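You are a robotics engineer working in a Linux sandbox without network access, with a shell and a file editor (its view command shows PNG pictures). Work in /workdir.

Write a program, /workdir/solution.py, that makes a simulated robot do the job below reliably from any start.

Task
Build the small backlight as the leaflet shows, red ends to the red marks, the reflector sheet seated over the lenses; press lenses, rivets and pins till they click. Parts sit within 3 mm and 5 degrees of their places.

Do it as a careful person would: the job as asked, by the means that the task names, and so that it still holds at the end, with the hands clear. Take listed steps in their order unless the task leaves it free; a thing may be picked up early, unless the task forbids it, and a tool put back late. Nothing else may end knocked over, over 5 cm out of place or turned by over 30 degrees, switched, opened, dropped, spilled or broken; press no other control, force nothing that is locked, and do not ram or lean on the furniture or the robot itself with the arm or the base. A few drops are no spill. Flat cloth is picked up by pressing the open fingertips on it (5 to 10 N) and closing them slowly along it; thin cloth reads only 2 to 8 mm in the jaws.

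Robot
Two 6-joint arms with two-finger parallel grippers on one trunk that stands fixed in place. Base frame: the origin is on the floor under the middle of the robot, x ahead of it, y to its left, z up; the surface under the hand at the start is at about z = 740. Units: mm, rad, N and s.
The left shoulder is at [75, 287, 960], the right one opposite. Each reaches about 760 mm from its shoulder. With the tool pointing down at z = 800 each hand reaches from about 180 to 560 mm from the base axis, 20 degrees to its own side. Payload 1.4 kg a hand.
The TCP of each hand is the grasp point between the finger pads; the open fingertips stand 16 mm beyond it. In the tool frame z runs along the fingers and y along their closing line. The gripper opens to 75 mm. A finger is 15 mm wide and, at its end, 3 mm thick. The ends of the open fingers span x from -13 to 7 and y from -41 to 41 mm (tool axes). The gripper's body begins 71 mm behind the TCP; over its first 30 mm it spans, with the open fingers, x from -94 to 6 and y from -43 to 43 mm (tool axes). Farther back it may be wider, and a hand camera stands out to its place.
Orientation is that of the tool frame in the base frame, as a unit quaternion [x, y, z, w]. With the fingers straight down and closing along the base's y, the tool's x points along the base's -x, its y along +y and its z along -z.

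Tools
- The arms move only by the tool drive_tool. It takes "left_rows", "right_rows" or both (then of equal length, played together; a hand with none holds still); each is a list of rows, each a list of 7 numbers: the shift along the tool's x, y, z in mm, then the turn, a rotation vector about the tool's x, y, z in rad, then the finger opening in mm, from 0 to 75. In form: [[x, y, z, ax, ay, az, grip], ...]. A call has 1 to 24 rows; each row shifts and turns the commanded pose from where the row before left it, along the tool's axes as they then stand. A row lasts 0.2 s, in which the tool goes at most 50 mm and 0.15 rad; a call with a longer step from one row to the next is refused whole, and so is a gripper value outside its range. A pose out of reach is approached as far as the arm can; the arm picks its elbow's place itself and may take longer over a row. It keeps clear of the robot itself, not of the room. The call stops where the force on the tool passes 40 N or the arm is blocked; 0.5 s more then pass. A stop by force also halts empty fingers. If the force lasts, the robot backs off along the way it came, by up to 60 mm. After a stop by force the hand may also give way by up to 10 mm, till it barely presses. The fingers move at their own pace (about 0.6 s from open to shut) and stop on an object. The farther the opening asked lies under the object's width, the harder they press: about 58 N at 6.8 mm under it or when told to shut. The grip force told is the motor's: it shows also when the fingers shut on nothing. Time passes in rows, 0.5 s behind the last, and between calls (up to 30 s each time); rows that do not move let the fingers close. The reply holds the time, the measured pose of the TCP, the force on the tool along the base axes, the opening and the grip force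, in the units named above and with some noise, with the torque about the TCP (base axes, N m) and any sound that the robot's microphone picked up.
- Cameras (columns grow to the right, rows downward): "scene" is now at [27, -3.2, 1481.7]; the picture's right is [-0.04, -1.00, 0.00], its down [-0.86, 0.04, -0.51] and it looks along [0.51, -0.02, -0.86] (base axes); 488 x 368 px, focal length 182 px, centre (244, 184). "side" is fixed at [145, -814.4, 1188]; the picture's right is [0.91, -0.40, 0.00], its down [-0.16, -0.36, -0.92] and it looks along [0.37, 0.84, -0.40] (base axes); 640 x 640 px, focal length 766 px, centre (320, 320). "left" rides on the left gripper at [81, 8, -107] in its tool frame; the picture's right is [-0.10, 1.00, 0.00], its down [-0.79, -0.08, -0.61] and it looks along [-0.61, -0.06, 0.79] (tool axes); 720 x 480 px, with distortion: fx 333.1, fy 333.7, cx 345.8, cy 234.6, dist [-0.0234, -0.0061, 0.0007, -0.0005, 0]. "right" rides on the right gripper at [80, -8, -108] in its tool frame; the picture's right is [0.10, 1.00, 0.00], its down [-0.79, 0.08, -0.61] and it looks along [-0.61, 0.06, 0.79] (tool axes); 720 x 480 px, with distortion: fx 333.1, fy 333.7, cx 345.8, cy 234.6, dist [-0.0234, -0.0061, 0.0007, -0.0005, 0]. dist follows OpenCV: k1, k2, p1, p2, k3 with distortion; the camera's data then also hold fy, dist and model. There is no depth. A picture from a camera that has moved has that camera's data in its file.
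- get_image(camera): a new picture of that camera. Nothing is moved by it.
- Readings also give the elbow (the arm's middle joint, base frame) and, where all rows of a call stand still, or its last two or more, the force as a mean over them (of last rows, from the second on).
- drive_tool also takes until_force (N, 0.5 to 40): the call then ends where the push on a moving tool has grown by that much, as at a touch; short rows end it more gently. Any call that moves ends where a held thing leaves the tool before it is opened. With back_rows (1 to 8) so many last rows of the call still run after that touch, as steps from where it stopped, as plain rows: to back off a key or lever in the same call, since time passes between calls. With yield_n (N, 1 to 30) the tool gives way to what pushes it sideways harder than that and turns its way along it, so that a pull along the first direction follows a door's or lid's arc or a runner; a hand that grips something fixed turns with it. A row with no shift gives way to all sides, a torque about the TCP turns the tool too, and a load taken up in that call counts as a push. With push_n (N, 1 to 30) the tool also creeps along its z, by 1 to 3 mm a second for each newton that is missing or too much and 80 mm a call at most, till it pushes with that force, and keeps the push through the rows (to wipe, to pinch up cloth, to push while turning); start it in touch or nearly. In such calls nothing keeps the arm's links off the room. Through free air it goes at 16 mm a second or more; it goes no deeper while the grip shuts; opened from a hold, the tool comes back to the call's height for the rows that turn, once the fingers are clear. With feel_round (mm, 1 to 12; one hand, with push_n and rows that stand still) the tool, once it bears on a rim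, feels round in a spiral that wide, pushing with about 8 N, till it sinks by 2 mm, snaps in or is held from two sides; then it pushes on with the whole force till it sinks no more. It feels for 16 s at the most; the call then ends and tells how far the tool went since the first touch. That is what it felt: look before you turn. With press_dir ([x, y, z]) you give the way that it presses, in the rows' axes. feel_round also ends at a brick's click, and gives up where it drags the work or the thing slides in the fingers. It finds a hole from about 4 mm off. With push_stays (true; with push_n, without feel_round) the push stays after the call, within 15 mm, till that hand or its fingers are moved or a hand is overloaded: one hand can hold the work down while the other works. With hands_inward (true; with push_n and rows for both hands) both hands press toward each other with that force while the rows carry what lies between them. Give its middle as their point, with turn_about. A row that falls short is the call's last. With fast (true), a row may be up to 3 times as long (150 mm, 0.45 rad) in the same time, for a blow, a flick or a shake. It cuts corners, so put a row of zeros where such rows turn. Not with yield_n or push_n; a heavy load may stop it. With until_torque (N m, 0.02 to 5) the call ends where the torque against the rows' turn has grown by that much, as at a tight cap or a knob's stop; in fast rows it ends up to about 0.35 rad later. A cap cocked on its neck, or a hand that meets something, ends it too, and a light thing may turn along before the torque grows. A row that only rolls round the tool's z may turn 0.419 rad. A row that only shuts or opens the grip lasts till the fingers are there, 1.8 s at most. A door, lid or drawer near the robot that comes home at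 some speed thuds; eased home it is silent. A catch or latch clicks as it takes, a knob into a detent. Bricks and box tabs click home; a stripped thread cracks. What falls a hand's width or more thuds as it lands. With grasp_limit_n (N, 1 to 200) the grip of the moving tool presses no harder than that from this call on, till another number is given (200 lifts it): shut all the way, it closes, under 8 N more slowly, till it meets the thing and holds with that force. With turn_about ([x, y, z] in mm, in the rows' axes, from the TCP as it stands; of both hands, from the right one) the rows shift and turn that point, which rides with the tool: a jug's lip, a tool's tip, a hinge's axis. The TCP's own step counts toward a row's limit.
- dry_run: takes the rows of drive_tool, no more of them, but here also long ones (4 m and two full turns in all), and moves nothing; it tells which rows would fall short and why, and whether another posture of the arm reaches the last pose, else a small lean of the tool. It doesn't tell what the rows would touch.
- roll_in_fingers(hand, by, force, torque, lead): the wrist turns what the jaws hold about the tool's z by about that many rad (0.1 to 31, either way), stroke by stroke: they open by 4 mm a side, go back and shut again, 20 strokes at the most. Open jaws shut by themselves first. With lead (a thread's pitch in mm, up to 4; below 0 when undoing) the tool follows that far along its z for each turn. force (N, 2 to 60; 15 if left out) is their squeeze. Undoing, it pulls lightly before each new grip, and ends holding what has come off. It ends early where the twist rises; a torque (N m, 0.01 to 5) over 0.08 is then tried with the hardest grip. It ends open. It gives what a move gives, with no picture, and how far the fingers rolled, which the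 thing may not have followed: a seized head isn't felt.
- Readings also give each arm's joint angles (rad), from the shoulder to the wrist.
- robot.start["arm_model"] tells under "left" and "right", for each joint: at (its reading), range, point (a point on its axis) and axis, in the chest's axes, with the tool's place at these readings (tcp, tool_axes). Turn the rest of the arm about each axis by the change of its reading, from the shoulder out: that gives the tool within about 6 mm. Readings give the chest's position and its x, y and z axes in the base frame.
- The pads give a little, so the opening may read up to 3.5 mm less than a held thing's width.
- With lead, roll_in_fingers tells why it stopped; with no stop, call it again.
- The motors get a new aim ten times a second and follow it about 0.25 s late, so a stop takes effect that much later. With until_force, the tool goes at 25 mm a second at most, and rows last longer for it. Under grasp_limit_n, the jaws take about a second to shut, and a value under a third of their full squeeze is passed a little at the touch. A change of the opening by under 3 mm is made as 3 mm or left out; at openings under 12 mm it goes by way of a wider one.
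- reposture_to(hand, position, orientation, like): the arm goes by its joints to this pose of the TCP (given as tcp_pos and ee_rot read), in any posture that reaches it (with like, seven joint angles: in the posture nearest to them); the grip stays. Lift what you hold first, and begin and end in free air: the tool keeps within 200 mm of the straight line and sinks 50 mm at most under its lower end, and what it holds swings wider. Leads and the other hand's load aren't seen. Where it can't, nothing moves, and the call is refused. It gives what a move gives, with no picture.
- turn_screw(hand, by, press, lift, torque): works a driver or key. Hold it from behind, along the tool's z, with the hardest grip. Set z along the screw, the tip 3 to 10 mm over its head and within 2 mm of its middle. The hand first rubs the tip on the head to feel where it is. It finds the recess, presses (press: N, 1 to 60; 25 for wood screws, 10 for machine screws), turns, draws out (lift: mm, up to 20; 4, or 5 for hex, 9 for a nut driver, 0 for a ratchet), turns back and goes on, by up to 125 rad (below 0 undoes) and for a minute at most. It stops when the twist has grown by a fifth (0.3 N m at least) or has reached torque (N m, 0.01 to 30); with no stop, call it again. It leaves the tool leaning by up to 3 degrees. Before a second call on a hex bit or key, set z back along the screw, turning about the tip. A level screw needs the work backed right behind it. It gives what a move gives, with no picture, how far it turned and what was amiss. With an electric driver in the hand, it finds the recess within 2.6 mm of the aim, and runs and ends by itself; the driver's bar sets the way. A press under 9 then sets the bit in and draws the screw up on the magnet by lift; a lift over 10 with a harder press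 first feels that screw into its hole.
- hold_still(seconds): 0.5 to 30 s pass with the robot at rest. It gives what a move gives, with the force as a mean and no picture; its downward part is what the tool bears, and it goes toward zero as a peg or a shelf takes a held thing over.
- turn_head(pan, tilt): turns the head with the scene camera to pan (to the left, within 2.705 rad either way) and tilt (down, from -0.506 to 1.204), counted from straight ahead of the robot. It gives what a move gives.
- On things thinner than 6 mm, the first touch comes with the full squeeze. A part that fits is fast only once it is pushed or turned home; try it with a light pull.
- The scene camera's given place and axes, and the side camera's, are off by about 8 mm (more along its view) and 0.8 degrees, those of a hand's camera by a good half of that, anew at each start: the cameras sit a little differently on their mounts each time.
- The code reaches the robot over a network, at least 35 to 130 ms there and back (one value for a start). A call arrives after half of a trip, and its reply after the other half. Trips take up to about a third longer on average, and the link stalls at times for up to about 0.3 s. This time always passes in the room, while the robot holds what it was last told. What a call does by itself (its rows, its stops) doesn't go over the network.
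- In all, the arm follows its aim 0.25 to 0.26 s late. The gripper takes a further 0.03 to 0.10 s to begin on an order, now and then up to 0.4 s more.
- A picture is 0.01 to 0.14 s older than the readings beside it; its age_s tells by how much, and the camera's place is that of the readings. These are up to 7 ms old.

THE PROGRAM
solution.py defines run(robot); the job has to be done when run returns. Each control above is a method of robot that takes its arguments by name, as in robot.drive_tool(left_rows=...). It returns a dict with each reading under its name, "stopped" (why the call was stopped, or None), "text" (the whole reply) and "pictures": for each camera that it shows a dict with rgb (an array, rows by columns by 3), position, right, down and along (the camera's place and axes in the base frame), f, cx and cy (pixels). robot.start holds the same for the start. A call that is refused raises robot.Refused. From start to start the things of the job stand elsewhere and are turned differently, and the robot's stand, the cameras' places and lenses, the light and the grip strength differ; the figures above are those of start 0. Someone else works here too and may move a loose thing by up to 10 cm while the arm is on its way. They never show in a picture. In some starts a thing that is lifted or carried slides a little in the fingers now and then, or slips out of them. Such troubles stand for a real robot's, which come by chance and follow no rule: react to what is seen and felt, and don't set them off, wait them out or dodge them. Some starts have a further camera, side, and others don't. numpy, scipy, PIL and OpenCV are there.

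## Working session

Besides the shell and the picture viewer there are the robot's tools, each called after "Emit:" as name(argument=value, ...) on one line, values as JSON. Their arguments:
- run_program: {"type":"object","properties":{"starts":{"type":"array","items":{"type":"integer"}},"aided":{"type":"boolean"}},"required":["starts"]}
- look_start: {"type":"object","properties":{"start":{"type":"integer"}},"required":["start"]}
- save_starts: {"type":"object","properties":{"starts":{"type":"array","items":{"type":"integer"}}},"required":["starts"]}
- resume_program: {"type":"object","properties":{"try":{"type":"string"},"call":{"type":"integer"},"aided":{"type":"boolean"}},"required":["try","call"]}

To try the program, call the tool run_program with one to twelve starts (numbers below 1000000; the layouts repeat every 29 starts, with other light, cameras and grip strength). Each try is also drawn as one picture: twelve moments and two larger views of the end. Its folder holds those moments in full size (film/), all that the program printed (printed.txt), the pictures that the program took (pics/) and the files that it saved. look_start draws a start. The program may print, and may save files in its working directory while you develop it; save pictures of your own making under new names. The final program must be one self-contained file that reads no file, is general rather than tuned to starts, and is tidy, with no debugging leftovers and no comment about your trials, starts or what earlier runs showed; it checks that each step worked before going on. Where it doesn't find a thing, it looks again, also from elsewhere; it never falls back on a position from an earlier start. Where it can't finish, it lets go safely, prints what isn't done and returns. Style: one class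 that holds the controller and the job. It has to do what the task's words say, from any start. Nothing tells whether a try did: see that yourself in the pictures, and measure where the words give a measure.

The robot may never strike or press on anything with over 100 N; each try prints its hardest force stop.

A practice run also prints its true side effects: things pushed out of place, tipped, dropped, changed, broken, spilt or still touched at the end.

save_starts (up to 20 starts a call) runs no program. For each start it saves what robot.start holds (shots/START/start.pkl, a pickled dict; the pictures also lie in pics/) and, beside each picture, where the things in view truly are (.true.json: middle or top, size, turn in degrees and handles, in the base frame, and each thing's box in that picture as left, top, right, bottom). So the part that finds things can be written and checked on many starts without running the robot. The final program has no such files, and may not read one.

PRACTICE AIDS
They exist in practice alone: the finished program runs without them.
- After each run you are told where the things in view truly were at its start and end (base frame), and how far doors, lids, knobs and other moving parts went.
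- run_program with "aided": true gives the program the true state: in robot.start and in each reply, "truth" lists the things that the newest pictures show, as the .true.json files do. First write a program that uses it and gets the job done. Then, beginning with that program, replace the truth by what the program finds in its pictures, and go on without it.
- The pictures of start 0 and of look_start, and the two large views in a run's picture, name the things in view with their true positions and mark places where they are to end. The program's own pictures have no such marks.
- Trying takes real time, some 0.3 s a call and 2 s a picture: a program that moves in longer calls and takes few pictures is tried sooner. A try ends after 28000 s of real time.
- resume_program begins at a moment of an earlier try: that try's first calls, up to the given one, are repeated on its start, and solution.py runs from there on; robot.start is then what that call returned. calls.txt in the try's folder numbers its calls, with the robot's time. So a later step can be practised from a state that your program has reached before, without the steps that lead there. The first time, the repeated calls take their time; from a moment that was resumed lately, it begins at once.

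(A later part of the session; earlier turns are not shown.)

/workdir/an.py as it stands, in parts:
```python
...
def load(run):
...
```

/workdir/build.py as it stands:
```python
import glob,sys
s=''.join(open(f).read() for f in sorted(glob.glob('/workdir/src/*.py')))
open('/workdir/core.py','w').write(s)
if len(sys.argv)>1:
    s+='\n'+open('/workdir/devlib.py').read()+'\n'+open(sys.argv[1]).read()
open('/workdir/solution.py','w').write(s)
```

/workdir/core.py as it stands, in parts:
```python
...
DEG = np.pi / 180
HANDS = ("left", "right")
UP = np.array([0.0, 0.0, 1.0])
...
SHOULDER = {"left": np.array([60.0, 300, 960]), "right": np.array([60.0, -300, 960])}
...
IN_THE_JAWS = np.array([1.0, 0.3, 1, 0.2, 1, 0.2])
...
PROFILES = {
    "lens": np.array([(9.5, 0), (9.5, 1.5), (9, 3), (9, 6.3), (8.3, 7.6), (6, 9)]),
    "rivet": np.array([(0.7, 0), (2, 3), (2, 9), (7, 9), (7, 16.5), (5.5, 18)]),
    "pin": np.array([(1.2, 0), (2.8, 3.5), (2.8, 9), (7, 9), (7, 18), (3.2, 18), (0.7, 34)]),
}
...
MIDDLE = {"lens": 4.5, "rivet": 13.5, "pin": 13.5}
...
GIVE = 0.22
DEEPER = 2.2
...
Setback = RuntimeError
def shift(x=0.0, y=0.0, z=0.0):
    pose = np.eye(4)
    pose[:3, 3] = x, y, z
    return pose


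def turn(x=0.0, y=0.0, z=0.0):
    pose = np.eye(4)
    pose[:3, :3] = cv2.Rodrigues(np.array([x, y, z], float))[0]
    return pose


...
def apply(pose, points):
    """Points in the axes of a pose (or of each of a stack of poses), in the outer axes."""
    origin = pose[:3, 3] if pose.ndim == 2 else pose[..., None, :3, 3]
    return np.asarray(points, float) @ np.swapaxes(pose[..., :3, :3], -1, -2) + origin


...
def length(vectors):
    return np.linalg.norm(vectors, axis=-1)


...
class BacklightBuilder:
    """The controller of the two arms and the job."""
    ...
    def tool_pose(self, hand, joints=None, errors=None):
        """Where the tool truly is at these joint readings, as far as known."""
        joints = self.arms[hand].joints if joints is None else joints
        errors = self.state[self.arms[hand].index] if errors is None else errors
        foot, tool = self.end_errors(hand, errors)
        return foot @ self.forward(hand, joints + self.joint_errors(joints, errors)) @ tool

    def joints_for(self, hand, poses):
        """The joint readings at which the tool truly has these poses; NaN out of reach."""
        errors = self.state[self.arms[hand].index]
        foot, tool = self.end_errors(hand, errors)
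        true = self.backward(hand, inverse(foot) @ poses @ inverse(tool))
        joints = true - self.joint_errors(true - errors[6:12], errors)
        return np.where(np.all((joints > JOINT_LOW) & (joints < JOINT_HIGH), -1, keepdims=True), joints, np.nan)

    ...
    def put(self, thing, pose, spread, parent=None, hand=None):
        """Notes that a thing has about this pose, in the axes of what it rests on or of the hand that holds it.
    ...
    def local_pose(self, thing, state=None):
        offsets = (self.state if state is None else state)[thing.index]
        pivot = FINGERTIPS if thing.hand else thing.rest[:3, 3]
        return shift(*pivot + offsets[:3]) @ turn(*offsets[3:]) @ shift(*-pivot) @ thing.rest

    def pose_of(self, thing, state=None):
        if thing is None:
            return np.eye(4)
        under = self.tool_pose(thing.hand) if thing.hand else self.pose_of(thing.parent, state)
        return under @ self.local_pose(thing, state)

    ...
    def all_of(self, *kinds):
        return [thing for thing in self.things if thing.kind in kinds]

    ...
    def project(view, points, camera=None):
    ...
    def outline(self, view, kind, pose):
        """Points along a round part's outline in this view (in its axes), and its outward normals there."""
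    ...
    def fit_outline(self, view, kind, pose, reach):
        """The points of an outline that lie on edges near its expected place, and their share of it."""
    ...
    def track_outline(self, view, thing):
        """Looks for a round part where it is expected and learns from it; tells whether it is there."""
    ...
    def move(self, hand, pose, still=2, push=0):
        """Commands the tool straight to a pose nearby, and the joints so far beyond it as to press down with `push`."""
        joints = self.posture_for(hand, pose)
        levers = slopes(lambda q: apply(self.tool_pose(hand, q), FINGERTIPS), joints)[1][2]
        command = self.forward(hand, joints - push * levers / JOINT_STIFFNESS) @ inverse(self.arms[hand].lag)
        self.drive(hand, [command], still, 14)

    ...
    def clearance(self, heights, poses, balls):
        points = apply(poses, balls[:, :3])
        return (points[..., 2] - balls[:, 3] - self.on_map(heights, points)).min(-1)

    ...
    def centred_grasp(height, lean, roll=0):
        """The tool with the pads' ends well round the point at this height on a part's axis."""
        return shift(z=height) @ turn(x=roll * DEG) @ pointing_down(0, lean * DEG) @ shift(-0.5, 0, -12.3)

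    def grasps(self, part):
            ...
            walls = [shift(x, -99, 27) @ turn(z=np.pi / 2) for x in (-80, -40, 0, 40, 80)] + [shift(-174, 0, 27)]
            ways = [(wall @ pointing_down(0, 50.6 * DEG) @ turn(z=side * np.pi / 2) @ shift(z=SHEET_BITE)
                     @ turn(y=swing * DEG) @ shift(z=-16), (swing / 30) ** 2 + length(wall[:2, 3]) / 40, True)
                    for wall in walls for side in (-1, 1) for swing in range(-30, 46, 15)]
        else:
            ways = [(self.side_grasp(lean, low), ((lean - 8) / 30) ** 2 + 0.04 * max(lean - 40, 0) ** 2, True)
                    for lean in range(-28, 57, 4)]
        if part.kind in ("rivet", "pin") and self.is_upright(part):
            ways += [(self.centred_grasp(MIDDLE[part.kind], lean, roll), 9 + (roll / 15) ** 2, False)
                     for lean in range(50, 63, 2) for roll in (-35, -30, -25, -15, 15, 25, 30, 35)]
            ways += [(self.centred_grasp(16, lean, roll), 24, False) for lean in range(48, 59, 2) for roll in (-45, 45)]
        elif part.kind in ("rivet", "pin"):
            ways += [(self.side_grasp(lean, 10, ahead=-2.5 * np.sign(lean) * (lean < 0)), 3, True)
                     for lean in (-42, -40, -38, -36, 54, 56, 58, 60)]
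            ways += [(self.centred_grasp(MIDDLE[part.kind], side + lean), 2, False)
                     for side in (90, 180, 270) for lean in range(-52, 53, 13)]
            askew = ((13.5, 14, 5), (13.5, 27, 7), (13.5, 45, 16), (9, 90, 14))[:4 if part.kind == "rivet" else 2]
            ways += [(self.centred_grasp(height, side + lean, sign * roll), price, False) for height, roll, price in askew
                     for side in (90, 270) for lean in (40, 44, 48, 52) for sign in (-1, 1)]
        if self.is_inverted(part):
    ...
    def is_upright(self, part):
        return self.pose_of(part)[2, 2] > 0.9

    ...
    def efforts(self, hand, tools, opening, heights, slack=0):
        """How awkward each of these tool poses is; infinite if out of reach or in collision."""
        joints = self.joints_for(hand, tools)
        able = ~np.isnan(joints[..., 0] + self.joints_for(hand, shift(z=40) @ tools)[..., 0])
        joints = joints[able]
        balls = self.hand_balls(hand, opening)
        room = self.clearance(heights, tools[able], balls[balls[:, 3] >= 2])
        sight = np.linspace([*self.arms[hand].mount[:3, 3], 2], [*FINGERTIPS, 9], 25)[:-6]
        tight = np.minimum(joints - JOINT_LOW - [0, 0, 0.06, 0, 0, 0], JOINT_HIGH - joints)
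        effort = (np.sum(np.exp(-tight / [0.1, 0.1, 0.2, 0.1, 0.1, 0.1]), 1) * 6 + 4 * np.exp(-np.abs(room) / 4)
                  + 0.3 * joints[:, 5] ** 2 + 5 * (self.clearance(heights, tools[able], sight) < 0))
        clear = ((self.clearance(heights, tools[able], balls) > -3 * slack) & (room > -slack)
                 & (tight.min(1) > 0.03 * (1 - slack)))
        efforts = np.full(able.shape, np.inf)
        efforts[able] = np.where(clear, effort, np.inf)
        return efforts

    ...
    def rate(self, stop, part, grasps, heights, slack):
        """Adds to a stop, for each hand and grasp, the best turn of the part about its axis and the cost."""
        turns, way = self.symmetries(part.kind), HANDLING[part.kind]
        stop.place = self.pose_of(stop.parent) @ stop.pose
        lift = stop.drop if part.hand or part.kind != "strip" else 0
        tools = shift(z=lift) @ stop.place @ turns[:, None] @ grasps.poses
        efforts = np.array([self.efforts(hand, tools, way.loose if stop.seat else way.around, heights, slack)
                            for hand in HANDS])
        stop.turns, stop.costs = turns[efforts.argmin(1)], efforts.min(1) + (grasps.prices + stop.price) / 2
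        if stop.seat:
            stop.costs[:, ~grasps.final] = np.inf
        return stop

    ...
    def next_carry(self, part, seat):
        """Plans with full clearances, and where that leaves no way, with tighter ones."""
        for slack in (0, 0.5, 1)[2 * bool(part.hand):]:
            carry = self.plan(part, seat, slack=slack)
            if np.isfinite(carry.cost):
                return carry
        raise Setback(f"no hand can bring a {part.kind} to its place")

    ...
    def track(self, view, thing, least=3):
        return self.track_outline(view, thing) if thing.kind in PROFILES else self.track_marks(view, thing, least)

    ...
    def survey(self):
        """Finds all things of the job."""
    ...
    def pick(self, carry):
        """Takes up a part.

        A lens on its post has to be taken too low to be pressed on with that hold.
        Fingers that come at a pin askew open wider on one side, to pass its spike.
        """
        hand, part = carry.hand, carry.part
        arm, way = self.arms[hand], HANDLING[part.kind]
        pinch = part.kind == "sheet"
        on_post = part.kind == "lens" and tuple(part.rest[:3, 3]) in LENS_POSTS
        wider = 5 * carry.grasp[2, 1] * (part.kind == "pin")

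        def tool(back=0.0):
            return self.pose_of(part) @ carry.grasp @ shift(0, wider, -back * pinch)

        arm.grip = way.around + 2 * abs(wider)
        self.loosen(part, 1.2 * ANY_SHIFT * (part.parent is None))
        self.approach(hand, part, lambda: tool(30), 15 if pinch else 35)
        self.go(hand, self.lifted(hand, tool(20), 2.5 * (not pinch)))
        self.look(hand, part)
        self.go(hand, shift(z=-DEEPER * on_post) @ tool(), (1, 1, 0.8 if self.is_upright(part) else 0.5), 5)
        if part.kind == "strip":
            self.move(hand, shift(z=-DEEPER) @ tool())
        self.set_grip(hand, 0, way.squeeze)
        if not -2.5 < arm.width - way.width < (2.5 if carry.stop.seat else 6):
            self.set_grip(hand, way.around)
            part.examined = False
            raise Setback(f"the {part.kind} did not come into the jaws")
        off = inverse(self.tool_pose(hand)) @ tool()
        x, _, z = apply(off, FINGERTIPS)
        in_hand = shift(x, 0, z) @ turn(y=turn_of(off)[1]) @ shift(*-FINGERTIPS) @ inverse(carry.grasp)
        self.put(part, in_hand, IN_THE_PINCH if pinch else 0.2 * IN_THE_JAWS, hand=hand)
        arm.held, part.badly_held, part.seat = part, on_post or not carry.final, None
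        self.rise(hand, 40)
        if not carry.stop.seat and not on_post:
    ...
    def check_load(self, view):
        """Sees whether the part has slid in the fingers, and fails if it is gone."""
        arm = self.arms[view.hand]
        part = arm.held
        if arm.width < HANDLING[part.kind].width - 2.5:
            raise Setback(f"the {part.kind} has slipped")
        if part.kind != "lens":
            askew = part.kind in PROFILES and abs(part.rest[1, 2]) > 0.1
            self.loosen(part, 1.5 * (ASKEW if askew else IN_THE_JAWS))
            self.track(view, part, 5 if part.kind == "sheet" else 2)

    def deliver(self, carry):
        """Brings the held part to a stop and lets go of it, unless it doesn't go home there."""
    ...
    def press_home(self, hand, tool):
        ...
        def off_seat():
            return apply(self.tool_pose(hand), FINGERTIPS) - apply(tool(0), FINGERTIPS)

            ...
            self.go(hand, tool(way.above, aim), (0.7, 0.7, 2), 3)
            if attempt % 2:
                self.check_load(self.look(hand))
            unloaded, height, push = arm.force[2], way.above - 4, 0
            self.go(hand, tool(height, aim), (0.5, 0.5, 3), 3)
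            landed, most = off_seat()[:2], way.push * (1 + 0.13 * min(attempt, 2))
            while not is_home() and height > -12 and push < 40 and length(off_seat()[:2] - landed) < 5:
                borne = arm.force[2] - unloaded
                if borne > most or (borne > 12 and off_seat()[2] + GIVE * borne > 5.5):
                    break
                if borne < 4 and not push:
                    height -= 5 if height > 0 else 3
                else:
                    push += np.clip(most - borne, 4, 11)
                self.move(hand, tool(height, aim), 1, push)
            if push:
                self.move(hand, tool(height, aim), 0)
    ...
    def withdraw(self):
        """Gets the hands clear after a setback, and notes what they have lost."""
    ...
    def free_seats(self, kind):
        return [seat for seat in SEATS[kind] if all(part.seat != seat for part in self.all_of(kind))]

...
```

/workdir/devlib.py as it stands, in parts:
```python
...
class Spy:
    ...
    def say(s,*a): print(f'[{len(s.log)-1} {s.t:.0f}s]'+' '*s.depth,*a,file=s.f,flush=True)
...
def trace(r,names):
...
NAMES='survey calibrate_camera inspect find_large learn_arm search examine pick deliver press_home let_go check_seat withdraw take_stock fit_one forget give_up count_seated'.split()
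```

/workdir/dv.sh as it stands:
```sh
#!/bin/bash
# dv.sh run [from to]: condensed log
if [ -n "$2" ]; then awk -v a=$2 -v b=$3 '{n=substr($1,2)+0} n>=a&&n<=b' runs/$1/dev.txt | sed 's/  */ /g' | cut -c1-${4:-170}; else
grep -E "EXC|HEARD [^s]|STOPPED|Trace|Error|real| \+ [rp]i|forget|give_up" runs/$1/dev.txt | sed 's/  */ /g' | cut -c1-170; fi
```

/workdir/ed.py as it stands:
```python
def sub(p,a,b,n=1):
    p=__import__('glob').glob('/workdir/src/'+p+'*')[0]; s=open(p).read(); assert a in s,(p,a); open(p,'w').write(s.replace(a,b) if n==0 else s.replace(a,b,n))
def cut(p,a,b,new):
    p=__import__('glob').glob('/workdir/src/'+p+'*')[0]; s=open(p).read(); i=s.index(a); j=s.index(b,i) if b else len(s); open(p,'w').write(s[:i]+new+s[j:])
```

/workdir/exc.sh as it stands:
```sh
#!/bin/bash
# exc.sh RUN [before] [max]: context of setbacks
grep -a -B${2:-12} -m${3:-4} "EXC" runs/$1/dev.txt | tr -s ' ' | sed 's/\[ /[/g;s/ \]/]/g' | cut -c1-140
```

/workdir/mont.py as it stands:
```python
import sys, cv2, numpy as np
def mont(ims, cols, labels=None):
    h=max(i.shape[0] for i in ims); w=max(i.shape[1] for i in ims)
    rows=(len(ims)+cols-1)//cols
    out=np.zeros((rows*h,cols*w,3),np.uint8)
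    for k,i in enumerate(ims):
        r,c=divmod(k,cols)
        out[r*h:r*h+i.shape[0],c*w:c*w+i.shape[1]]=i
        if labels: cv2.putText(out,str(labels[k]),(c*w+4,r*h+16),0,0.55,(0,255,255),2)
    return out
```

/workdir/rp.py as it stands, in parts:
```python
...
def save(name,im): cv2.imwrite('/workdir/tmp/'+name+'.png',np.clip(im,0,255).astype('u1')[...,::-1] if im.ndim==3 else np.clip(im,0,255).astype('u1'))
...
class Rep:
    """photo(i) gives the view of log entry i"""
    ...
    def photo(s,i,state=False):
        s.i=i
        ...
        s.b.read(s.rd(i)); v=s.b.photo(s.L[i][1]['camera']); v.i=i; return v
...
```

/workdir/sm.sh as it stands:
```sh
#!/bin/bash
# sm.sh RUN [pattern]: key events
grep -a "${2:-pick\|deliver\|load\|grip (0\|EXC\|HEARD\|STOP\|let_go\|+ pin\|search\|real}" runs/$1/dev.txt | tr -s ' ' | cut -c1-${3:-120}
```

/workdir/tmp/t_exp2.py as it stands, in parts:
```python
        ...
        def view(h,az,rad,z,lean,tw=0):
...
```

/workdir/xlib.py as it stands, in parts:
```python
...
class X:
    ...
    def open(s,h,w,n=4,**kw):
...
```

```bash
cd /workdir && cat > tmp/b2.py <<'E'
from rp import *
C=[('015_start45',525),('017_start33',96),('017_start33',98),('019_start60',71),('019_start62',140),('022_start100',550),('022_start100',552),('022_start104',642),('022_start96',678),('022_start96',680),('023_start118',77),('023_start118',98)]+[('025_start158',i) for i in (556,558,571,598,624,637)]
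out=[];last=None
for run,i in C:
    if run!=last: R=Rep(run); last=run
    b=R.b; v=R.photo(i,True); part=b.arms[v.hand].held
    out.append((run,i,pickle.dumps({k:x for k,x in b.__dict__.items() if k not in('robot','reading')}),v))
pickle.dump(out,open('held_fail.pkl','wb'))
E
cat > tmp/b3.py <<'E'
from rp import *
ims=[]
for run,i,st,v in pickle.load(open('held_fail.pkl','rb')):
    b=BacklightBuilder.__new__(BacklightBuilder); b.__dict__.update(pickle.loads(st)); part=b.arms[v.hand].held
    P=b.pose_of(part); f0=b.fit_outline(v,part.kind,P,12)
    L=b.local_pose(part); mid=apply(L,MIDDLE[part.kind]*UP); T=b.tool_pose(v.hand); res=[]
    for a in range(-180,180,10):
        Q=T@shift(*mid)@turn(y=a*DEG)@shift(*-mid)@L; f=b.fit_outline(v,part.kind,Q,12); res.append((f.share*f.merit,a,f.share,f.merit,f))
    res.sort(key=lambda r:-r[0]); print(run,i,part.kind,f'now {f0.share:.2f} {f0.merit:.2f}',[(r[1],round(float(r[0]),2)) for r in res[:5]])
    c=b.project(v,apply(P,MIDDLE[part.kind]*UP)).round().astype(int); im=cv2.resize(v.rgb[c[1]-40:c[1]+40,c[0]-40:c[0]+40].astype('u1'),None,fx=3,fy=3,interpolation=cv2.INTER_CUBIC)
    for p in b.project(v,apply(P,b.outline(v,part.kind,P)[0])): cv2.circle(im,tuple(((p-c+40.5)*3).astype(int)),1,(255,0,0),-1)
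    for p in res[0][4].pixels: cv2.circle(im,tuple(((p-c+40.5)*3).astype(int)),1,(0,255,0),-1)
    cv2.putText(im,f'{run[4:]} {i}',(2,12),0,.4,(255,255,0)); ims.append(im)
save('m',np.vstack([np.hstack(ims[k:k+6]) for k in (0,6,12)]))
E
cd tmp; export PYTHONPATH=$PYTHONPATH:.:..; python3 b2.py && python3 b3.py
```

```text
015_start45 525 rivet now 0.24 0.30 [(-180, 0.18), (170, 0.17), (-170, 0.15), (-50, 0.11), (160, 0.1)]
017_start33 96 pin now 0.40 0.31 [(40, 0.17), (-10, 0.16), (130, 0.14), (20, 0.12), (0, 0.12)]
017_start33 98 pin now 0.70 0.34 [(0, 0.24), (10, 0.23), (120, 0.19), (130, 0.16), (-50, 0.16)]
019_start60 71 rivet now 0.39 0.76 [(-180, 0.73), (-10, 0.7), (-170, 0.65), (170, 0.5), (10, 0.41)]
019_start62 140 pin now 0.22 0.12 [(-50, 0.18), (-80, 0.11), (-40, 0.1), (100, 0.08), (-60, 0.08)]
022_start100 550 rivet now 0.46 0.75 [(-180, 0.73), (10, 0.73), (-170, 0.73), (-10, 0.69), (20, 0.66)]
022_start100 552 rivet now 0.54 0.76 [(-170, 0.72), (20, 0.64), (10, 0.42), (0, 0.41), (-40, 0.4)]
022_start104 642 rivet now 0.50 0.52 [(-20, 0.5), (-40, 0.49), (160, 0.48), (-30, 0.48), (150, 0.48)]
022_start96 678 rivet now 0.36 0.79 [(-180, 0.75), (10, 0.75), (-170, 0.71), (20, 0.61), (-160, 0.34)]
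022_start96 680 rivet now 0.43 0.79 [(-170, 0.74), (20, 0.64), (10, 0.44), (0, 0.34), (30, 0.32)]
023_start118 77 rivet now 0.25 0.12 [(-110, 0.13), (-80, 0.11), (110, 0.11), (-120, 0.1), (120, 0.1)]
023_start118 98 rivet now 0.24 0.19 [(110, 0.22), (-80, 0.21), (-140, 0.18), (-100, 0.18), (-90, 0.17)]
025_start158 556 rivet now 0.35 0.34 [(50, 0.66), (80, 0.59), (90, 0.54), (60, 0.52), (70, 0.5)]
025_start158 558 rivet now 0.41 0.37 [(80, 0.51), (70, 0.47), (50, 0.45), (60, 0.44), (90, 0.38)]
025_start158 571 rivet now 0.34 0.42 [(80, 0.5), (50, 0.48), (60, 0.44), (70, 0.41), (90, 0.35)]
025_start158 598 rivet now 0.50 0.46 [(50, 0.44), (80, 0.37), (90, 0.35), (70, 0.34), (-60, 0.33)]
025_start158 624 rivet now 0.39 0.36 [(70, 0.62), (80, 0.56), (50, 0.5), (60, 0.4), (90, 0.37)]
025_start158 637 rivet now 0.41 0.34 [(50, 0.73), (90, 0.65), (80, 0.55), (70, 0.5), (60, 0.43)]
```

View /workdir/tmp/m.png

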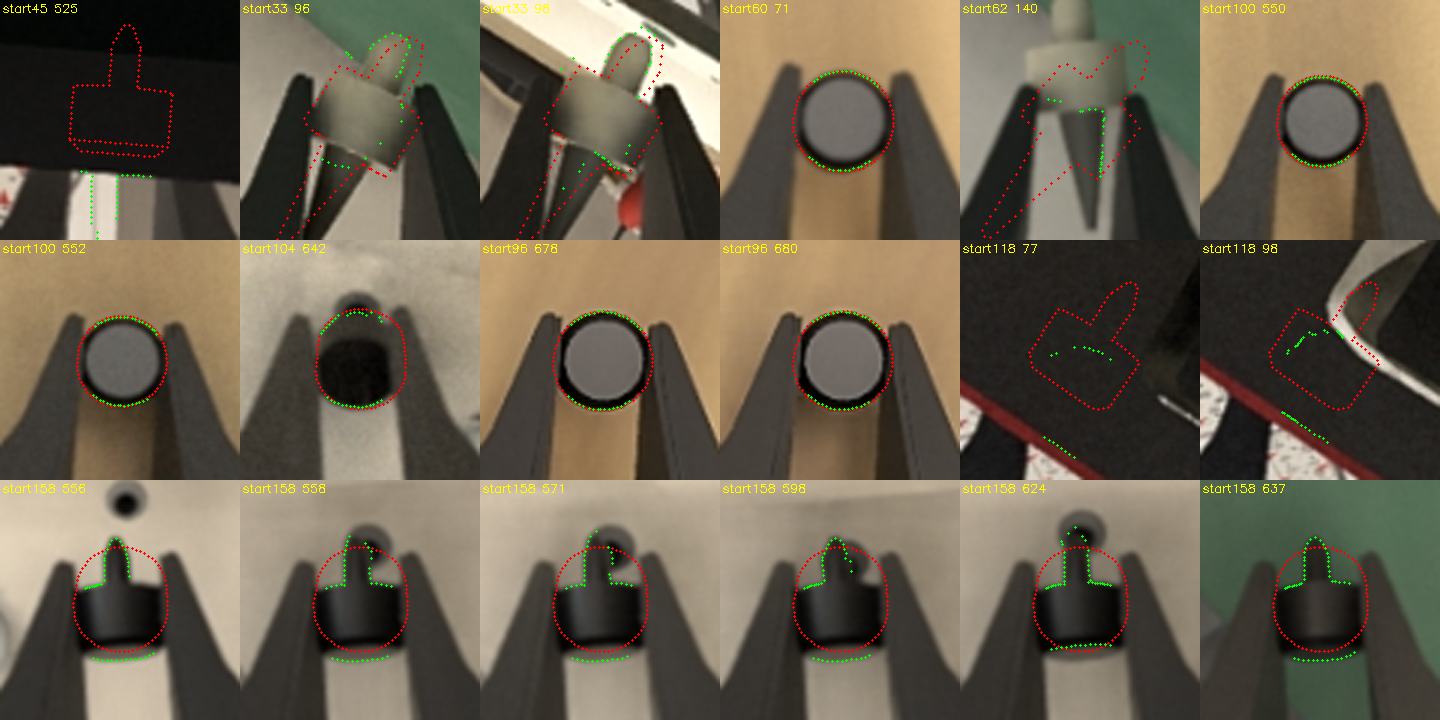

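```bash
cd /workdir && cat > tmp/e1.py <<'E'
from ed import *
sub('45','''            ways += [(self.centred_grasp(MIDDLE[part.kind], lean, roll), 9 + (roll / 15) ** 2, False)
                     for lean in range(50, 63, 2) for roll in (-35, -30, -25, -15, 15, 25, 30, 35)]
            ways += [(self.centred_grasp(16, lean, roll), 24, False) for lean in range(48, 59, 2) for roll in (-45, 45)]
''','''            ways += [(self.centred_grasp(MIDDLE[part.kind], lean, sign * roll), 9 + (roll / 12) ** 2, False)
                     for lean in range(50, 63, 2) for roll in (15, 25, 30, 35, 40, 45) for sign in (-1, 1)]
''')
sub('45','''        efforts = np.array([self.efforts(hand, tools, way.loose if stop.seat else way.around, heights, slack)
                            for hand in HANDS])
''','''        efforts = np.array([self.efforts(hand, tools, way.loose if stop.seat else way.around, heights, slack)
                            for hand in HANDS])
        if part.kind == "sheet":
            efforts[np.isnan([self.joints_for(hand, tools @ shift(z=-40))[..., 0] for hand in HANDS])] = np.inf
''')
sub('45','''        clear = ((self.clearance(heights, tools[able], balls) > -3 * slack) & (room > -slack)
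''','''        graze = 3 * slack + 4 * np.abs(tools[able][:, 2, 1])
        clear = ((self.clearance(heights, tools[able], balls) > -graze) & (room > -slack)
''')
sub('60','''        wider = 5 * carry.grasp[2, 1] * (part.kind == "pin")

        def tool(back=0.0):
            return self.pose_of(part) @ carry.grasp @ shift(0, wider, -back * pinch)

        arm.grip = way.around + 2 * abs(wider)
''','''        askew = carry.grasp[2, 1] * (part.kind in PROFILES and self.is_upright(part))
        wider = 7 * carry.grasp[2, 1] * (part.kind == "pin")

        def tool(back=0.0):
            return self.pose_of(part) @ carry.grasp @ shift(0, wider, -back * pinch)

        arm.grip = way.around + 2 * abs(wider) - 5 * abs(askew)
''')
sub('60','''            self.move(hand, shift(z=-DEEPER) @ tool())
        self.set_grip''','''            self.move(hand, shift(z=-DEEPER) @ tool())
        if abs(wider) > 1:
            arm.grip, wider = arm.grip - 2 * abs(wider), 0
            self.move(hand, tool())
        self.set_grip''')
sub('60','''            self.track(view, part, 5 if part.kind == "sheet" else 2)
''','''            seen = self.track(view, part, 5 if part.kind == "sheet" else 2)
            if not seen and part.kind in PROFILES and self.has_swung(view, part):
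                raise Setback(f"the {part.kind} has turned in the fingers")

    def has_swung(self, view, part):
        """Looks whether a round part lies quite differently in the jaws, and if so, notes how."""
        held, middle = self.local_pose(part), MIDDLE[part.kind] * UP
        poses = [shift(*apply(held, middle)) @ turn(y=angle * DEG) @ shift(*-middle) for angle in range(0, 360, 10)]
        fits = [self.fit_outline(view, part.kind, self.tool_pose(view.hand) @ pose, 25) for pose in poses]
        alike = np.array(poses)[:, :3, 2] @ held[:3, 2]
        merits = np.array([fit.share * fit.merit for fit in fits]) * (1 + 0.2 * alike + 0.4 * (alike > 0.92))
        swung = merits.max() > 0.45 and alike[merits.argmax()] <= 0.92
        if swung:
            self.put(part, poses[merits.argmax()], 3 * IN_THE_JAWS, hand=view.hand)
            self.track_outline(view, part)
            part.badly_held = True
        return swung
''')
sub('60',"off_seat()[2] + GIVE * borne > 5.5)","off_seat()[2] + GIVE * borne > 5.5 + (part.kind == \"pin\"))")
E
PYTHONPATH=. python3 tmp/e1.py; cat > tmp/b3.py <<'E'
from rp import *
for run,i,st,v in pickle.load(open('held_fail.pkl','rb')):
    b=BacklightBuilder.__new__(BacklightBuilder); b.__dict__.update(pickle.loads(st)); part=b.arms[v.hand].held
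    L=b.local_pose(part); t=time.time(); s=b.has_swung(v,part); print(run,i,s,L[:3,2],b.local_pose(part)[:3,2],apply(b.local_pose(part),13.5*UP),round(time.time()-t,1))
E
cd tmp; export PYTHONPATH=$PYTHONPATH:.:..; python3 b3.py; cd ..; python3 att.py 025_start94 025_start109 025_start158 020_start101 | cut -c1-150 | awk 'NF>6' | grep -v lens | head -60
```

```text
015_start45 525 False [-0.83  0.   -0.56] [-0.83  0.   -0.56] [ 4.02 -0.05 13.83] 0.5
017_start33 96 False [-0.68 -0.5  -0.53] [-0.68 -0.5  -0.53] [ 1.23 -0.   11.78] 0.5
017_start33 98 False [-0.68 -0.5  -0.53] [-0.68 -0.5  -0.53] [ 1.23 -0.   11.78] 0.7
019_start60 71 False [ 0.6 -0.  -0.8] [ 0.6 -0.  -0.8] [-2.81  0.07 14.78] 0.5
019_start62 140 False [-0.63 -0.57 -0.52] [-0.63 -0.57 -0.52] [ 2.37 -0.   12.75] 0.5
022_start100 550 False [ 0.63 -0.   -0.78] [ 0.63 -0.   -0.78] [-2.14  0.04 15.3 ] 0.4
022_start100 552 False [ 0.63 -0.   -0.78] [ 0.63 -0.   -0.78] [-2.14  0.04 15.3 ] 0.4
022_start104 642 False [ 0.04  0.   -1.  ] [ 0.04  0.   -1.  ] [-3.5   0.89 14.83] 0.4
022_start96 678 False [ 0.61 -0.   -0.79] [ 0.61 -0.   -0.79] [-1.43  0.   15.29] 0.4
022_start96 680 False [ 0.61 -0.   -0.79] [ 0.61 -0.   -0.79] [-1.43  0.   15.29] 0.4
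023_start118 77 False [-0.72 -0.49 -0.5 ] [-0.72 -0.49 -0.5 ] [ 1.19 -0.3  12.6 ] 0.4
023_start118 98 False [-0.72 -0.49 -0.5 ] [-0.72 -0.49 -0.5 ] [ 1.19 -0.3  12.6 ] 0.4
025_start158 556 True [ 0.21 -0.   -0.98] [-0.65 -0.01 -0.76] [-4.37 -0.46 12.68] 0.5
025_start158 558 True [ 0.21 -0.   -0.98] [-0.64 -0.01 -0.77] [-4.26 -0.48 12.53] 0.5
025_start158 571 True [ 0.21 -0.   -0.98] [-0.65 -0.   -0.76] [-4.15 -0.46 12.4 ] 0.5
025_start158 598 True [ 0.21 -0.   -0.98] [-0.65 -0.01 -0.76] [-4.46 -0.52 12.84] 0.5
025_start158 624 True [ 0.21 -0.   -0.98] [-0.64 -0.   -0.77] [-4.31 -0.48 12.62] 0.5
025_start158 637 True [ 0.21 -0.   -0.98] [-0.64  0.   -0.76] [-4.22 -0.35 12.65] 0.5
  441 r l 24  | 3.3/1 -0.1/7* -3.0/14 -0.7/3
  460 r l 45  | 4.9/4 -1.0/8* -4.6/17 1.3/-7
  488 r l 32  | 3.5/1 0.3/7* -2.1/13 -0.2/2
  532 r l 12  | 3.6/-1 0.3/6* -1.9/12 -0.6/4
  554 p l 16  | 5.0/4 1.6/10* -3.8/12 -0.4/-6
  576 p l 32  | 5.3/5 3.1/15 5.0/3 | 5.3/3 3.4/15 5.4/2 | 5.1/3 1.1/9* -3.9/9 -0.3/-7
  633 p l 40  | 4.6/8 0.9/11* -3.4/15 0.6/-6
  676 p l 40  | 5.1/5 1.6/12* -3.3/12 -1.2/-0
  497 r l 28  | 5.5/1 1.0/3 0.0/8* -3.7/18 -0.9/7
  519 r l 24  | 3.6/0 0.7/6* -2.5/13 0.1/2
  541 r r 28  | 4.6/2 0.9/3 -0.5/9* -3.9/18 -1.3/8
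  595 r l 20  | 2.7/-0 0.7/4* -1.6/13 -0.5/5
  619 p l 24  | 5.3/5 1.2/11* -4.3/18 0.1/-3
  643 p r 36  | 5.3/3 -0.3/12* -4.8/16 0.1/-4
  682 p l 12  | 5.1/2 1.7/9* -2.7/11 0.7/-6
  729 p l 12  | 4.9/3 1.4/9* -3.4/13 1.5/-7
  491 r l 20  | 3.8/2 0.1/4* -2.2/13 -0.4/3
  513 r l 20  | 3.0/-1 0.3/5* -2.4/13 -0.3/3
  533 r r 40  | 2.9/-0 0.1/4* -2.7/13 -0.6/2
  558 r l 12  | 3.8/-1 -1.6/-0 -2.4/5 -3.6/12 -4.5/19 -5.1/21 -5.3/22 -2.2/4 | 3.8/1 -1.3/0 -2.6/4 -3.8/11 -5.0/21 -5.4/21 -5.7/23 -2.7/7 | 3.6/1 -1.6
  680 r l 28  | 5.6/10 4.6/24 6.0/11 | 5.5/12 | 4.0/0 -0.3/6* -2.3/19 -1.1/6
  716 p r 44  | 5.0/6* -2.0/9 1.0/-1
  739 p r 48  | 6.6/2 5.0/12 | 6.4/4 3.8/14 6.2/5 | 5.5/6 0.6/13* -4.4/19 1.3/-3
  481 r l 20  | 6.1/8 3.9/14 2.4/22 1.2/25 6.3/2 | 4.4/1 -0.2/2 -1.0/5* -4.0/14 -1.3/4
  511 r l 44  | 3.6/0 0.0/5 -2.2/15* -4.0/17 -0.6/2
  533 r r 24  | 5.3/3 4.5/10 -2.6/10* -5.4/21 -0.6/-2
  552 r r 36  | 4.2/0 -0.3/3 -1.1/7* -5.0/15 -1.8/3
  577 p l 28  | 5.6/5 0.8/12* -4.1/14 0.3/-3
  597 p l 24  | 5.3/3 2.3/10* -3.3/12 -0.9/0
  619 p r 36  | 5.1/5 -1.1/9* -4.8/19 0.0/-3
  674 p r 24  | 5.2/3 2.6/8* -3.5/14 -0.7/2
```

```bash
cd /workdir && python3 - <<'E'
from ed import *
sub('60',' > 5.5 + (part.kind == "pin"))',' > 6.5)')
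E
cat > tmp/t_far.py <<'E'

def run(robot):
    r=Spy(robot); trace(r,NAMES)
    try:
        b=BacklightBuilder(r); b.survey()
        far=lambda t:min(length((b.pose_of(t)[:3,3]-SHOULDER[h])[:2]) for h in HANDS)+400*(not b.is_upright(t))*(b.setbacks>0)
        for n in range(6):
          parts=[p for p in b.all_of('rivet','pin') if not p.seat and (far(p)>640 or p.hand)]
          if not parts: break
          part=min(parts,key=lambda p:far(p)-1000*bool(p.hand))
          seat=b.free_seats(part.kind)[0]
          try:
            for _ in range(6):
                if not part.hand: b.pick(b.next_carry(part,seat))
                b.deliver(b.next_carry(part,seat))
                if part.seat: break
          except Setback as e:
            print(e); b.withdraw(); b.setbacks+=1
    except KeyboardInterrupt: print('dev stop')
    except Exception: r.say(traceback.format_exc()); print(traceback.format_exc())
    r.save()
E
python3 build.py tmp/t_far.py
```

```text
(no output)
```

Emit:
run_program(starts=[120,187], aided=true)

```text
start 120: the program ran to its end; ended at 357 s after 182 calls; force stops 0; side effects: none; picture: runs/026_start120/film.png
truly, at the start (base frame, mm): small backlight pan middle [500.0, 187.0, 759.0], turned -90.0 degrees; short backlight strip middle [514.0, -78.0, 765.0], turned 1.0 degrees; short backlight strip middle [515.0, -128.0, 765.0], turned 1.0 degrees; small reflector sheet middle [508.0, 552.0, 753.0], turned -4.0 degrees; clip-on lens middle [370.0, -187.0, 765.0], turned -89.0 degrees; clip-on lens middle [412.0, -187.0, 765.0], turned -89.0 degrees; clip-on lens middle [454.0, -186.0, 765.0], turned -89.0 degrees; clip-on lens middle [496.0, -185.0, 765.0], turned -89.0 degrees; clip-on lens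 middle [371.0, -237.0, 765.0], turned -89.0 degrees; clip-on lens middle [413.0, -237.0, 765.0], turned -89.0 degrees; clip-on lens middle [455.0, -236.0, 765.0], turned -89.0 degrees; clip-on lens middle [497.0, -235.0, 765.0], turned -89.0 degrees; push rivet middle [352.0, -8.0, 749.0], turned 53.0 degrees; push rivet middle [464.0, -296.0, 749.0], turned -23.0 degrees; push rivet middle [767.0, -123.0, 749.0], turned -1.0 degrees; push rivet middle [432.0, -30.0, 749.0], turned -83.0 degrees
truly, at the end (base frame, mm): small backlight pan middle [499.0, 187.0, 759.0], turned -90.0 degrees; short backlight strip middle [514.0, -78.0, 765.0], turned 1.0 degrees; short backlight strip middle [515.0, -128.0, 765.0], turned 1.0 degrees; small reflector sheet middle [508.0, 552.0, 753.0], turned -4.0 degrees; clip-on lens middle [370.0, -187.0, 765.0], turned -89.0 degrees; clip-on lens middle [412.0, -187.0, 765.0], turned -89.0 degrees; clip-on lens middle [454.0, -186.0, 765.0], turned -89.0 degrees; clip-on lens middle [496.0, -185.0, 765.0], turned -89.0 degrees; clip-on lens middle [371.0, -237.0, 765.0], turned -89.0 degrees; clip-on lens middle [413.0, -237.0, 765.0], turned -89.0 degrees; clip-on lens middle [455.0, -236.0, 765.0], turned -89.0 degrees; clip-on lens middle [497.0, -235.0, 765.0], turned -89.0 degrees; push rivet middle [464.0, -296.0, 749.0], turned -23.0 degrees; push rivet middle [439.0, 255.0, 753.0], turned 7.0 degrees; push rivet middle [432.0, -30.0, 749.0], turned -83.0 degrees; support pin middle [396.0, -310.0, 757.0], turned 77.0 degrees

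start 187: the program ran to its end; ended at 306 s after 172 calls; force stops 0; side effects: none; picture: runs/026_start187/film.png
truly, at the start (base frame, mm): small backlight pan middle [442.0, 201.0, 759.0], turned 90.0 degrees; short backlight strip middle [505.0, -123.0, 765.0], turned 0.0 degrees; short backlight strip middle [505.0, -173.0, 765.0], turned 0.0 degrees; small reflector sheet middle [495.0, 532.0, 753.0], turned -1.0 degrees; clip-on lens middle [360.0, -230.0, 765.0], turned -90.0 degrees; clip-on lens middle [402.0, -230.0, 765.0], turned -90.0 degrees; clip-on lens middle [444.0, -230.0, 765.0], turned -90.0 degrees; clip-on lens middle [486.0, -230.0, 765.0], turned -90.0 degrees; clip-on lens middle [360.0, -280.0, 765.0], turned -90.0 degrees; clip-on lens middle [402.0, -280.0, 765.0], turned -90.0 degrees; clip-on lens middle [444.0, -280.0, 765.0], turned -90.0 degrees; clip-on lens middle [486.0, -280.0, 765.0], turned -90.0 degrees; push rivet middle [437.0, -30.0, 749.0], turned -35.0 degrees; push rivet middle [604.0, 81.0, 749.0], turned 172.0 degrees; push rivet middle [646.0, -63.0, 749.0], turned -88.0 degrees; push rivet middle [394.0, -33.0, 749.0], turned -103.0 degrees
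truly, at the end (base frame, mm): small backlight pan middle [439.0, 201.0, 759.0], turned 91.0 degrees; short backlight strip middle [505.0, -123.0, 765.0], turned 0.0 degrees; short backlight strip middle [505.0, -173.0, 765.0], turned 0.0 degrees; small reflector sheet middle [495.0, 532.0, 753.0], turned -1.0 degrees; clip-on lens middle [402.0, -230.0, 765.0], turned -90.0 degrees; clip-on lens middle [444.0, -230.0, 765.0], turned -90.0 degrees; clip-on lens middle [486.0, -230.0, 765.0], turned -90.0 degrees; clip-on lens middle [360.0, -280.0, 765.0], turned -90.0 degrees; clip-on lens middle [402.0, -280.0, 765.0], turned -90.0 degrees; clip-on lens middle [444.0, -280.0, 765.0], turned -90.0 degrees; clip-on lens middle [486.0, -280.0, 765.0], turned -90.0 degrees; push rivet middle [437.0, -30.0, 749.0], turned -35.0 degrees; push rivet middle [604.0, 81.0, 749.0], turned 172.0 degrees; push rivet middle [646.0, -63.0, 749.0], turned -88.0 degrees; push rivet middle [394.0, -33.0, 749.0], turned -103.0 degrees; support pin middle [743.0, -115.0, 747.0], turned 74.0 degrees
out of the right arm's reach
the pin is not where it was
```

```bash
cd /workdir; ./sm.sh 026_start120 "" 150; ./sm.sh 026_start187 "" 150; ./exc.sh 026_start187 14 1
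```

```text
[26 53s] search ['lens', 'rivet', 'pin']
[43 104s] + pin#24[ 397.2 -309.6 740. ]y0t0
[51 127s] + pin#27[ 787.1 -322.4 740. ]y0t0
[67 170s] + pin#28[647.1 -27.9 740. ]y0t0
[74 189s] + pin#29[638.2 110.3 740. ]y0t0
[74 189s] pick left pin#28[647.4 -27.9 740. ]y1t0 cost10.2 lean44 -> (-125.0, 0.0, 3.5)
[84 203s] grip (0, 50) 12.3 [651.2 -31.2 755.8]
[85 205s] deliver left pin#28[646.2 -28.2 777. ]y0t0 cost0.1 lean45 -> (-125.0, 0.0, 3.5)
[87 208s] load w 12.3 [-1.83 -0. -0.64 0. 0.26 -0. ] pin#28:47/0.31/d1.9
[89 210s] load w 12.3 [-1.82 -0. -0.35 -0.06 1.48 0.08] pin#28:58/0.30/d0.2
[93 216s] HEARD snap
[95 218s] let_go left [-125. 0. 3.5] pan#9[500.4 185.7 740. ]y-90t0
[97 220s] pick right pin#27[ 786.4 -322.9 740. ]y1t0 cost28.9 lean59 -> [363. 205. 740.]
[105 236s] grip (0, 50) 12.4 [ 791.6 -323.4 752.5]
[107 237s] load w 12.4 [ 1.02 -0.49 0.83 11.48 0.57 -30.03] pin#27:57/0.29/d7.9
[107 237s] deliver right pin#27[ 790.7 -334.2 776.9]y7t32 cost16.4 lean57 -> [437. -79. 765.]
[109 244s] load w 12.3 [ 1.12 -0.55 0.99 10.93 0.6 -30.69] pin#27:51/0.15/d0.2
[112 248s] let_go right [437. -79. 765.] None
[114 251s] pick left pin#27[437. -79. 765.]y-30t0 cost0.5 lean24 -> (-69.0, 0.0, 3.5)
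[122 267s] grip (0, 50) 12.3 [441.2 -81.1 778.8]
[123 269s] deliver left pin#27[439. -79.1 803.1]y-31t0 cost0.0 lean24 -> (-69.0, 0.0, 3.5)
[125 272s] load w 12.2 [-0.45 0.11 0.11 0.05 1.02 0. ] pin#27:50/0.34/d0.3
[127 274s] load w 12.2 [-0.7 0.05 0.25 0.17 2.06 -0.09] pin#27:49/0.28/d0.1
[132 280s] HEARD snap
[134 281s] let_go left [-69. 0. 3.5] pan#9[498.9 185.4 740. ]y-90t0
[136 284s] pick right rivet#22[ 766.9 -122.5 740. ]y-1t0 cost31.8 lean61 -> [361. 211. 740.]
[152 310s] grip (0, 50) 13.3 [ 771.6 -119.8 753.3]
[154 312s] load w 13.3 [ 0.87 -0.35 0.72 -6.38 -1.02 9.76] rivet#22:42/0.64/d1.8
[154 312s] deliver right rivet#22[ 766.5 -124.8 774.2]y-1t12 cost16.0 lean65 -> [361. 211. 740.]
[156 320s] load w 13.2 [ 0.59 -0.37 1.23 -7.52 -1.38 9.87] rivet#22:44/0.76/d0.5
[159 324s] let_go right [361. 211. 740.] None
[161 327s] pick left rivet#22[361. 211. 740.]y20t0 cost0.2 lean8 -> (-70.0, -59.0, 3.5)
[169 343s] grip (0, 50) 12.3 [362.3 212.4 751.1]
[170 344s] deliver left rivet#22[361.9 212.8 778.3]y20t0 cost0.0 lean8 -> (-70.0, -59.0, 3.5)
[172 346s] load w 12.3 [ 0.15 0.05 0.13 0.05 -0.58 -0.01] rivet#22:34/0.57/d0.2
[174 348s] load w 12.3 [ 0.12 0.12 0.19 0.05 -0.53 0.02] rivet#22:38/0.48/d0.1
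[178 354s] HEARD snap
[180 354s] let_go left [-70. -59. 3.5] pan#9[498.3 185.3 740. ]y-90t0
[182 357s] real 522 cpu 80
[26 54s] search ['lens', 'rivet', 'pin']
[46 117s] + pin#26[ 700.3 -168.1 740. ]y0t0
[46 117s] + pin#27[ 764.6 -123.9 740. ]y0t0
[50 125s] + pin#28[ 720. -278.9 740. ]y0t0
[50 125s] + pin#29[ 779.1 -282.1 740. ]y0t0
[50 125s] pick right pin#26[ 700.3 -168.5 740. ]y-1t0 cost4.5 lean44 -> (-125.0, 0.0, 3.5)
[56 137s] grip (0, 50) 12.3 [ 703.6 -168.6 754.7]
[57 138s] deliver right pin#26[ 701.6 -168.6 777.7]y-1t0 cost0.1 lean44 -> (-125.0, 0.0, 3.5)
[59 141s] load w 12.3 [-0.01 0. 0.1 -0.07 2.12 0.09] pin#26:48/0.34/d0.5
[61 144s] load w 12.2 [-0.05 -0.09 0.36 0. 3.24 -0.03] pin#26:54/0.32/d0.2
[68 153s] HEARD snap
[70 154s] let_go right [-125. 0. 3.5] pan#9[445.1 201.6 740. ]y90t0
[72 157s] pick right pin#28[ 720.6 -278.5 740. ]y1t0 cost5.9 lean48 -> (-69.0, 0.0, 3.5)
[79 166s] grip (0, 50) 12.3 [ 724.9 -278.3 755.1]
[80 168s] deliver right pin#28[ 720.1 -278.3 777.3]y1t0 cost5.1 lean48 -> (-69.0, 0.0, 3.5)
[82 172s] load w 12.3 [-0.59 0.02 -0.15 -0.07 0.08 0.08] pin#28:51/0.49/d0.6
[84 174s] load w 12.3 [-0.66 0.03 -0.19 -0.12 -0.15 0.12] pin#28:55/0.46/d0.1
[89 181s] HEARD snap
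[91 182s] let_go right [-69. 0. 3.5] pan#9[445.1 201.6 740. ]y90t0
[93 185s] pick right pin#29[ 778.5 -282.5 740. ]y-2t0 cost33.8 lean61 -> [367. -71. 740.]
[108 207s] grip (0, 50) 13.9 [ 781.8 -282.6 750.3]
[110 208s] load w 13.9 [ -1.66 -0.6 -0.84 6.07 0.39 -18.99] pin#29:36/0.38/d4.1
[110 208s] deliver right pin#29[ 778.3 -287.5 776.8]y4t19 cost17.5 lean58 -> [ 481. -123. 765.]
[112 214s] load w 13.9 [ -1.56 -0.59 -0.52 6.4 0.7 -20.65] pin#29:48/0.34/d0.5
[115 219s] let_go right [ 481. -123. 765.] None
[117 222s] pick left pin#29[ 481. -123. 765.]y-40t0 cost1.4 lean36 -> (69.0, 0.0, 3.5)
[129 243s] grip (0, 50) 12.2 [ 491.7 -133.8 785.5]
[130 244s] deliver left pin#29[ 486.4 -130.6 806.5]y-39t0 cost0.1 lean36 -> (69.0, 0.0, 3.5)
[132 248s] load w 12.2 [ 0.61 -0.57 -0.34 -0.06 -0.3 -0.17] pin#29:60/0.68/d0.9
[134 250s] load w 12.2 [ 0.65 -0.54 -0.54 -0.12 -0.49 -0.12] pin#29:68/0.79/d0.2
[143 260s] load w 12.2 [ 0.56 -0.57 -0.59 0.28 -1. -0.45] pin#29:69/0.79/d0.3
[149 268s] HEARD snap
[151 269s] let_go left [69. 0. 3.5] pan#9[444.2 201.8 740. ]y90t0
[153 272s] pick right pin#27[ 765.5 -123.5 740. ]y-2t0 cost39.7 lean65 -> [367. -71. 740.]
[163 292s] EXC RuntimeError("out of the right arm's reach")
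[164 294s] pick right pin#27[ 768.2 -125.2 739.4]y-2t0 cost43.0 lean63 -> [367. -71. 740.]
[172 306s] EXC RuntimeError('the pin is not where it was')
[172 306s] real 449 cpu 67
[149 267s] mv [451.3 271.3 757.4] miss [2.6 -0.6 0.1] F [-0.8 -0.6 9.] w 12.2
[149 268s] HEARD snap
[150 268s] mv [451.3 271.3 757.4] miss [1.5 -0.2 -4.] F [0.7 -0.6 13.] w 12.2
[151 269s] mv [451.3 271.3 757.4] miss [-0. -0.4 -1.2] F [1.9 0.5 -6.3] w 12.2
[151 269s] let_go left [69. 0. 3.5] pan#9[444.2 201.8 740.]y90t0
[152 270s] grip (23,) 23.2 [452.2 271.7 757.8]
[153 272s] mv [452.2 271.6 792.8] miss [-0.9 0. 0.2] F [0.06 -0.36 -1.97] w 23.2
[153 272s] pick right pin#27[765.5 -123.5 740.]y-2t0 cost39.7 lean65 -> [367. -71. 740.]
[157 282s] look right ('pin', False) rivet#22:74/0.46/d9.7
[157 282s] inspect pin#27[766.2 -124. 740.]y-2t0 ['right']
[159 286s] look right ('pin', True) rivet#23:75/0.29/d1.3 pin#27:76/0.28/d0.9
[161 289s] look right rivet#22:73/0.47/d6.9 rivet#23:91/0.26/d2.7
[162 292s] mv [770.5 -123.9 757.6] miss [-2. -0.1 0.1] F [0.67 0.2 0.09] w 31.5
[163 292s] look right ('pin', True) pin#27:56/0.37/d2.8
[163 292s] EXC RuntimeError("out of the right arm's reach")
```

```bash
cd /workdir && ./dv.sh 026_start187 163 172; ./dv.sh 026_start187 93 108; ./dv.sh 026_start120 136 152; python3 sh.py 026_start187 157 161 163 166
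```

```text
[163 292s] look right ('pin', True) pin#27:56/0.37/d2.8
[163 292s] EXC RuntimeError("out of the right arm's reach")
[163 292s] withdraw
[164 294s] mv [ 742.8 -105.2 792.8] miss [ 0.2 -0.7 -2.9] F [ 1.02 -0.14 -1.75] w 31.5
[164 294s] pick right pin#27[ 768.2 -125.2 739.4]y-2t0 cost43.0 lean63 -> [367. -71. 740.]
[166 297s] look right ('pin', False) rivet#22:74/0.46/d1.5 rivet#23:89/0.21/d1.3
[166 297s] inspect pin#27[ 768.1 -125.3 739.4]y-2t0 ['right']
[168 301s] look right ('pin', False) rivet#23:76/0.30/d1.1
[170 303s] look right ('pin', False) rivet#23:73/0.28/d1.7
[172 306s] look right ('pin', False) rivet#23:73/0.16/d0.1
[172 306s] EXC RuntimeError('the pin is not where it was')
[172 306s] withdraw
[172 306s] forget pin#27[ 768.1 -125.3 739.4]y-2t0
[172 306s] real 449 cpu 67
[93 185s] mv [446.4 137. 793.4] miss [-0. 0.8 -2.7] F [ 0.15 -0.18 -1.96] w 23.4
[93 185s] pick right pin#29[ 778.5 -282.5 740. ]y-2t0 cost33.8 lean61 -> [367. -71. 740.]
[95 190s] look right ('pin', False) rivet#23:70/0.30/d1.1 pin#27:71/0.24/d0.3
[95 190s] inspect pin#29[ 778.6 -282.5 740. ]y-2t0 ['right']
[97 193s] look right ('pin', True) pin#27:69/0.24/d2.5 pin#29:72/0.22/d0.7
[99 196s] look right rivet#23:68/0.34/d0.7 pin#27:67/0.24/d0.4
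[100 198s] mv [ 782.8 -283.1 756.8] miss [-1. 1.8 0.3] F [-1.27 0.24 1.16] w 31.4
[101 198s] look right ('pin', True) pin#29:77/0.42/d2.6
[102 200s] mv [ 785.3 -284.7 753.8] miss [2.4 0.4 1.2] F [1.45 0.16 1.15] w 31.4
[103 201s] mv [ 785.3 -284.7 753.8] miss [1.4 0.6 1.7] F [-1.74 0.36 -0.11] w 31.4
[104 202s] mv [ 785.3 -284.7 753.8] miss [0.5 1. 1. ] F [-1.53 -0.05 0.42] w 31.4
[105 203s] mv [ 785.3 -284.7 753.8] miss [0.9 0.4 1. ] F [1.81 0.11 1.22] w 31.4
[106 204s] mv [ 785.3 -284.7 753.8] miss [0.9 0.4 1. ] F [4.07 0.31 0.64] w 31.4
[107 206s] mv [ 783.3 -282.1 751.5] miss [1. 0.3 4. ] F [-3.6 -0.04 2.16] w 23.4
[108 207s] grip (0, 50) 13.9 [ 781.8 -282.6 750.3]
[136 284s] mv [501.2 254.4 793.3] miss [ 0.8 -0.3 -0. ] F [ 1.04 -0.16 -1. ] w 23.2
[136 284s] pick right rivet#22[ 766.9 -122.5 740. ]y-1t0 cost31.8 lean61 -> [361. 211. 740.]
[140 294s] look right ('rivet', False) pin#29:75/0.33/d0.6
[140 294s] inspect rivet#22[ 766.9 -122.4 740. ]y-1t0 ['right']
[142 298s] look right ('rivet', True) rivet#22:72/0.39/d0.2
[144 300s] look right pin#29:71/0.36/d2.3
[145 303s] mv [ 768. -119.4 754.5] miss [ 1.5 -0.4 3. ] F [-6.17 -1.33 2.05] w 23.3
[146 303s] look right ('rivet', True) rivet#22:64/0.55/d1.6
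[147 305s] mv [ 770.4 -120.5 751.3] miss [ 0.3 -0.5 2. ] F [-6.67 -1.34 2.35] w 23.3
[148 306s] mv [ 770.4 -120.5 751.3] miss [ 1.4 -0. 1.5] F [-6.5 -1.29 2.19] w 23.3
[149 307s] mv [ 770.4 -120.5 751.3] miss [1.4 0.3 1.9] F [ 6.54 1.68 -0.16] w 23.3
[150 308s] mv [ 770.4 -120.5 751.3] miss [ 0.9 -0.5 1.5] F [-5.14 -0.91 1.95] w 23.3
[151 309s] mv [ 770.4 -120.5 751.3] miss [0.4 1.3 1.5] F [1.66 0.18 0.79] w 23.3
[152 310s] grip (0, 50) 13.3 [ 771.6 -119.8 753.3]
```

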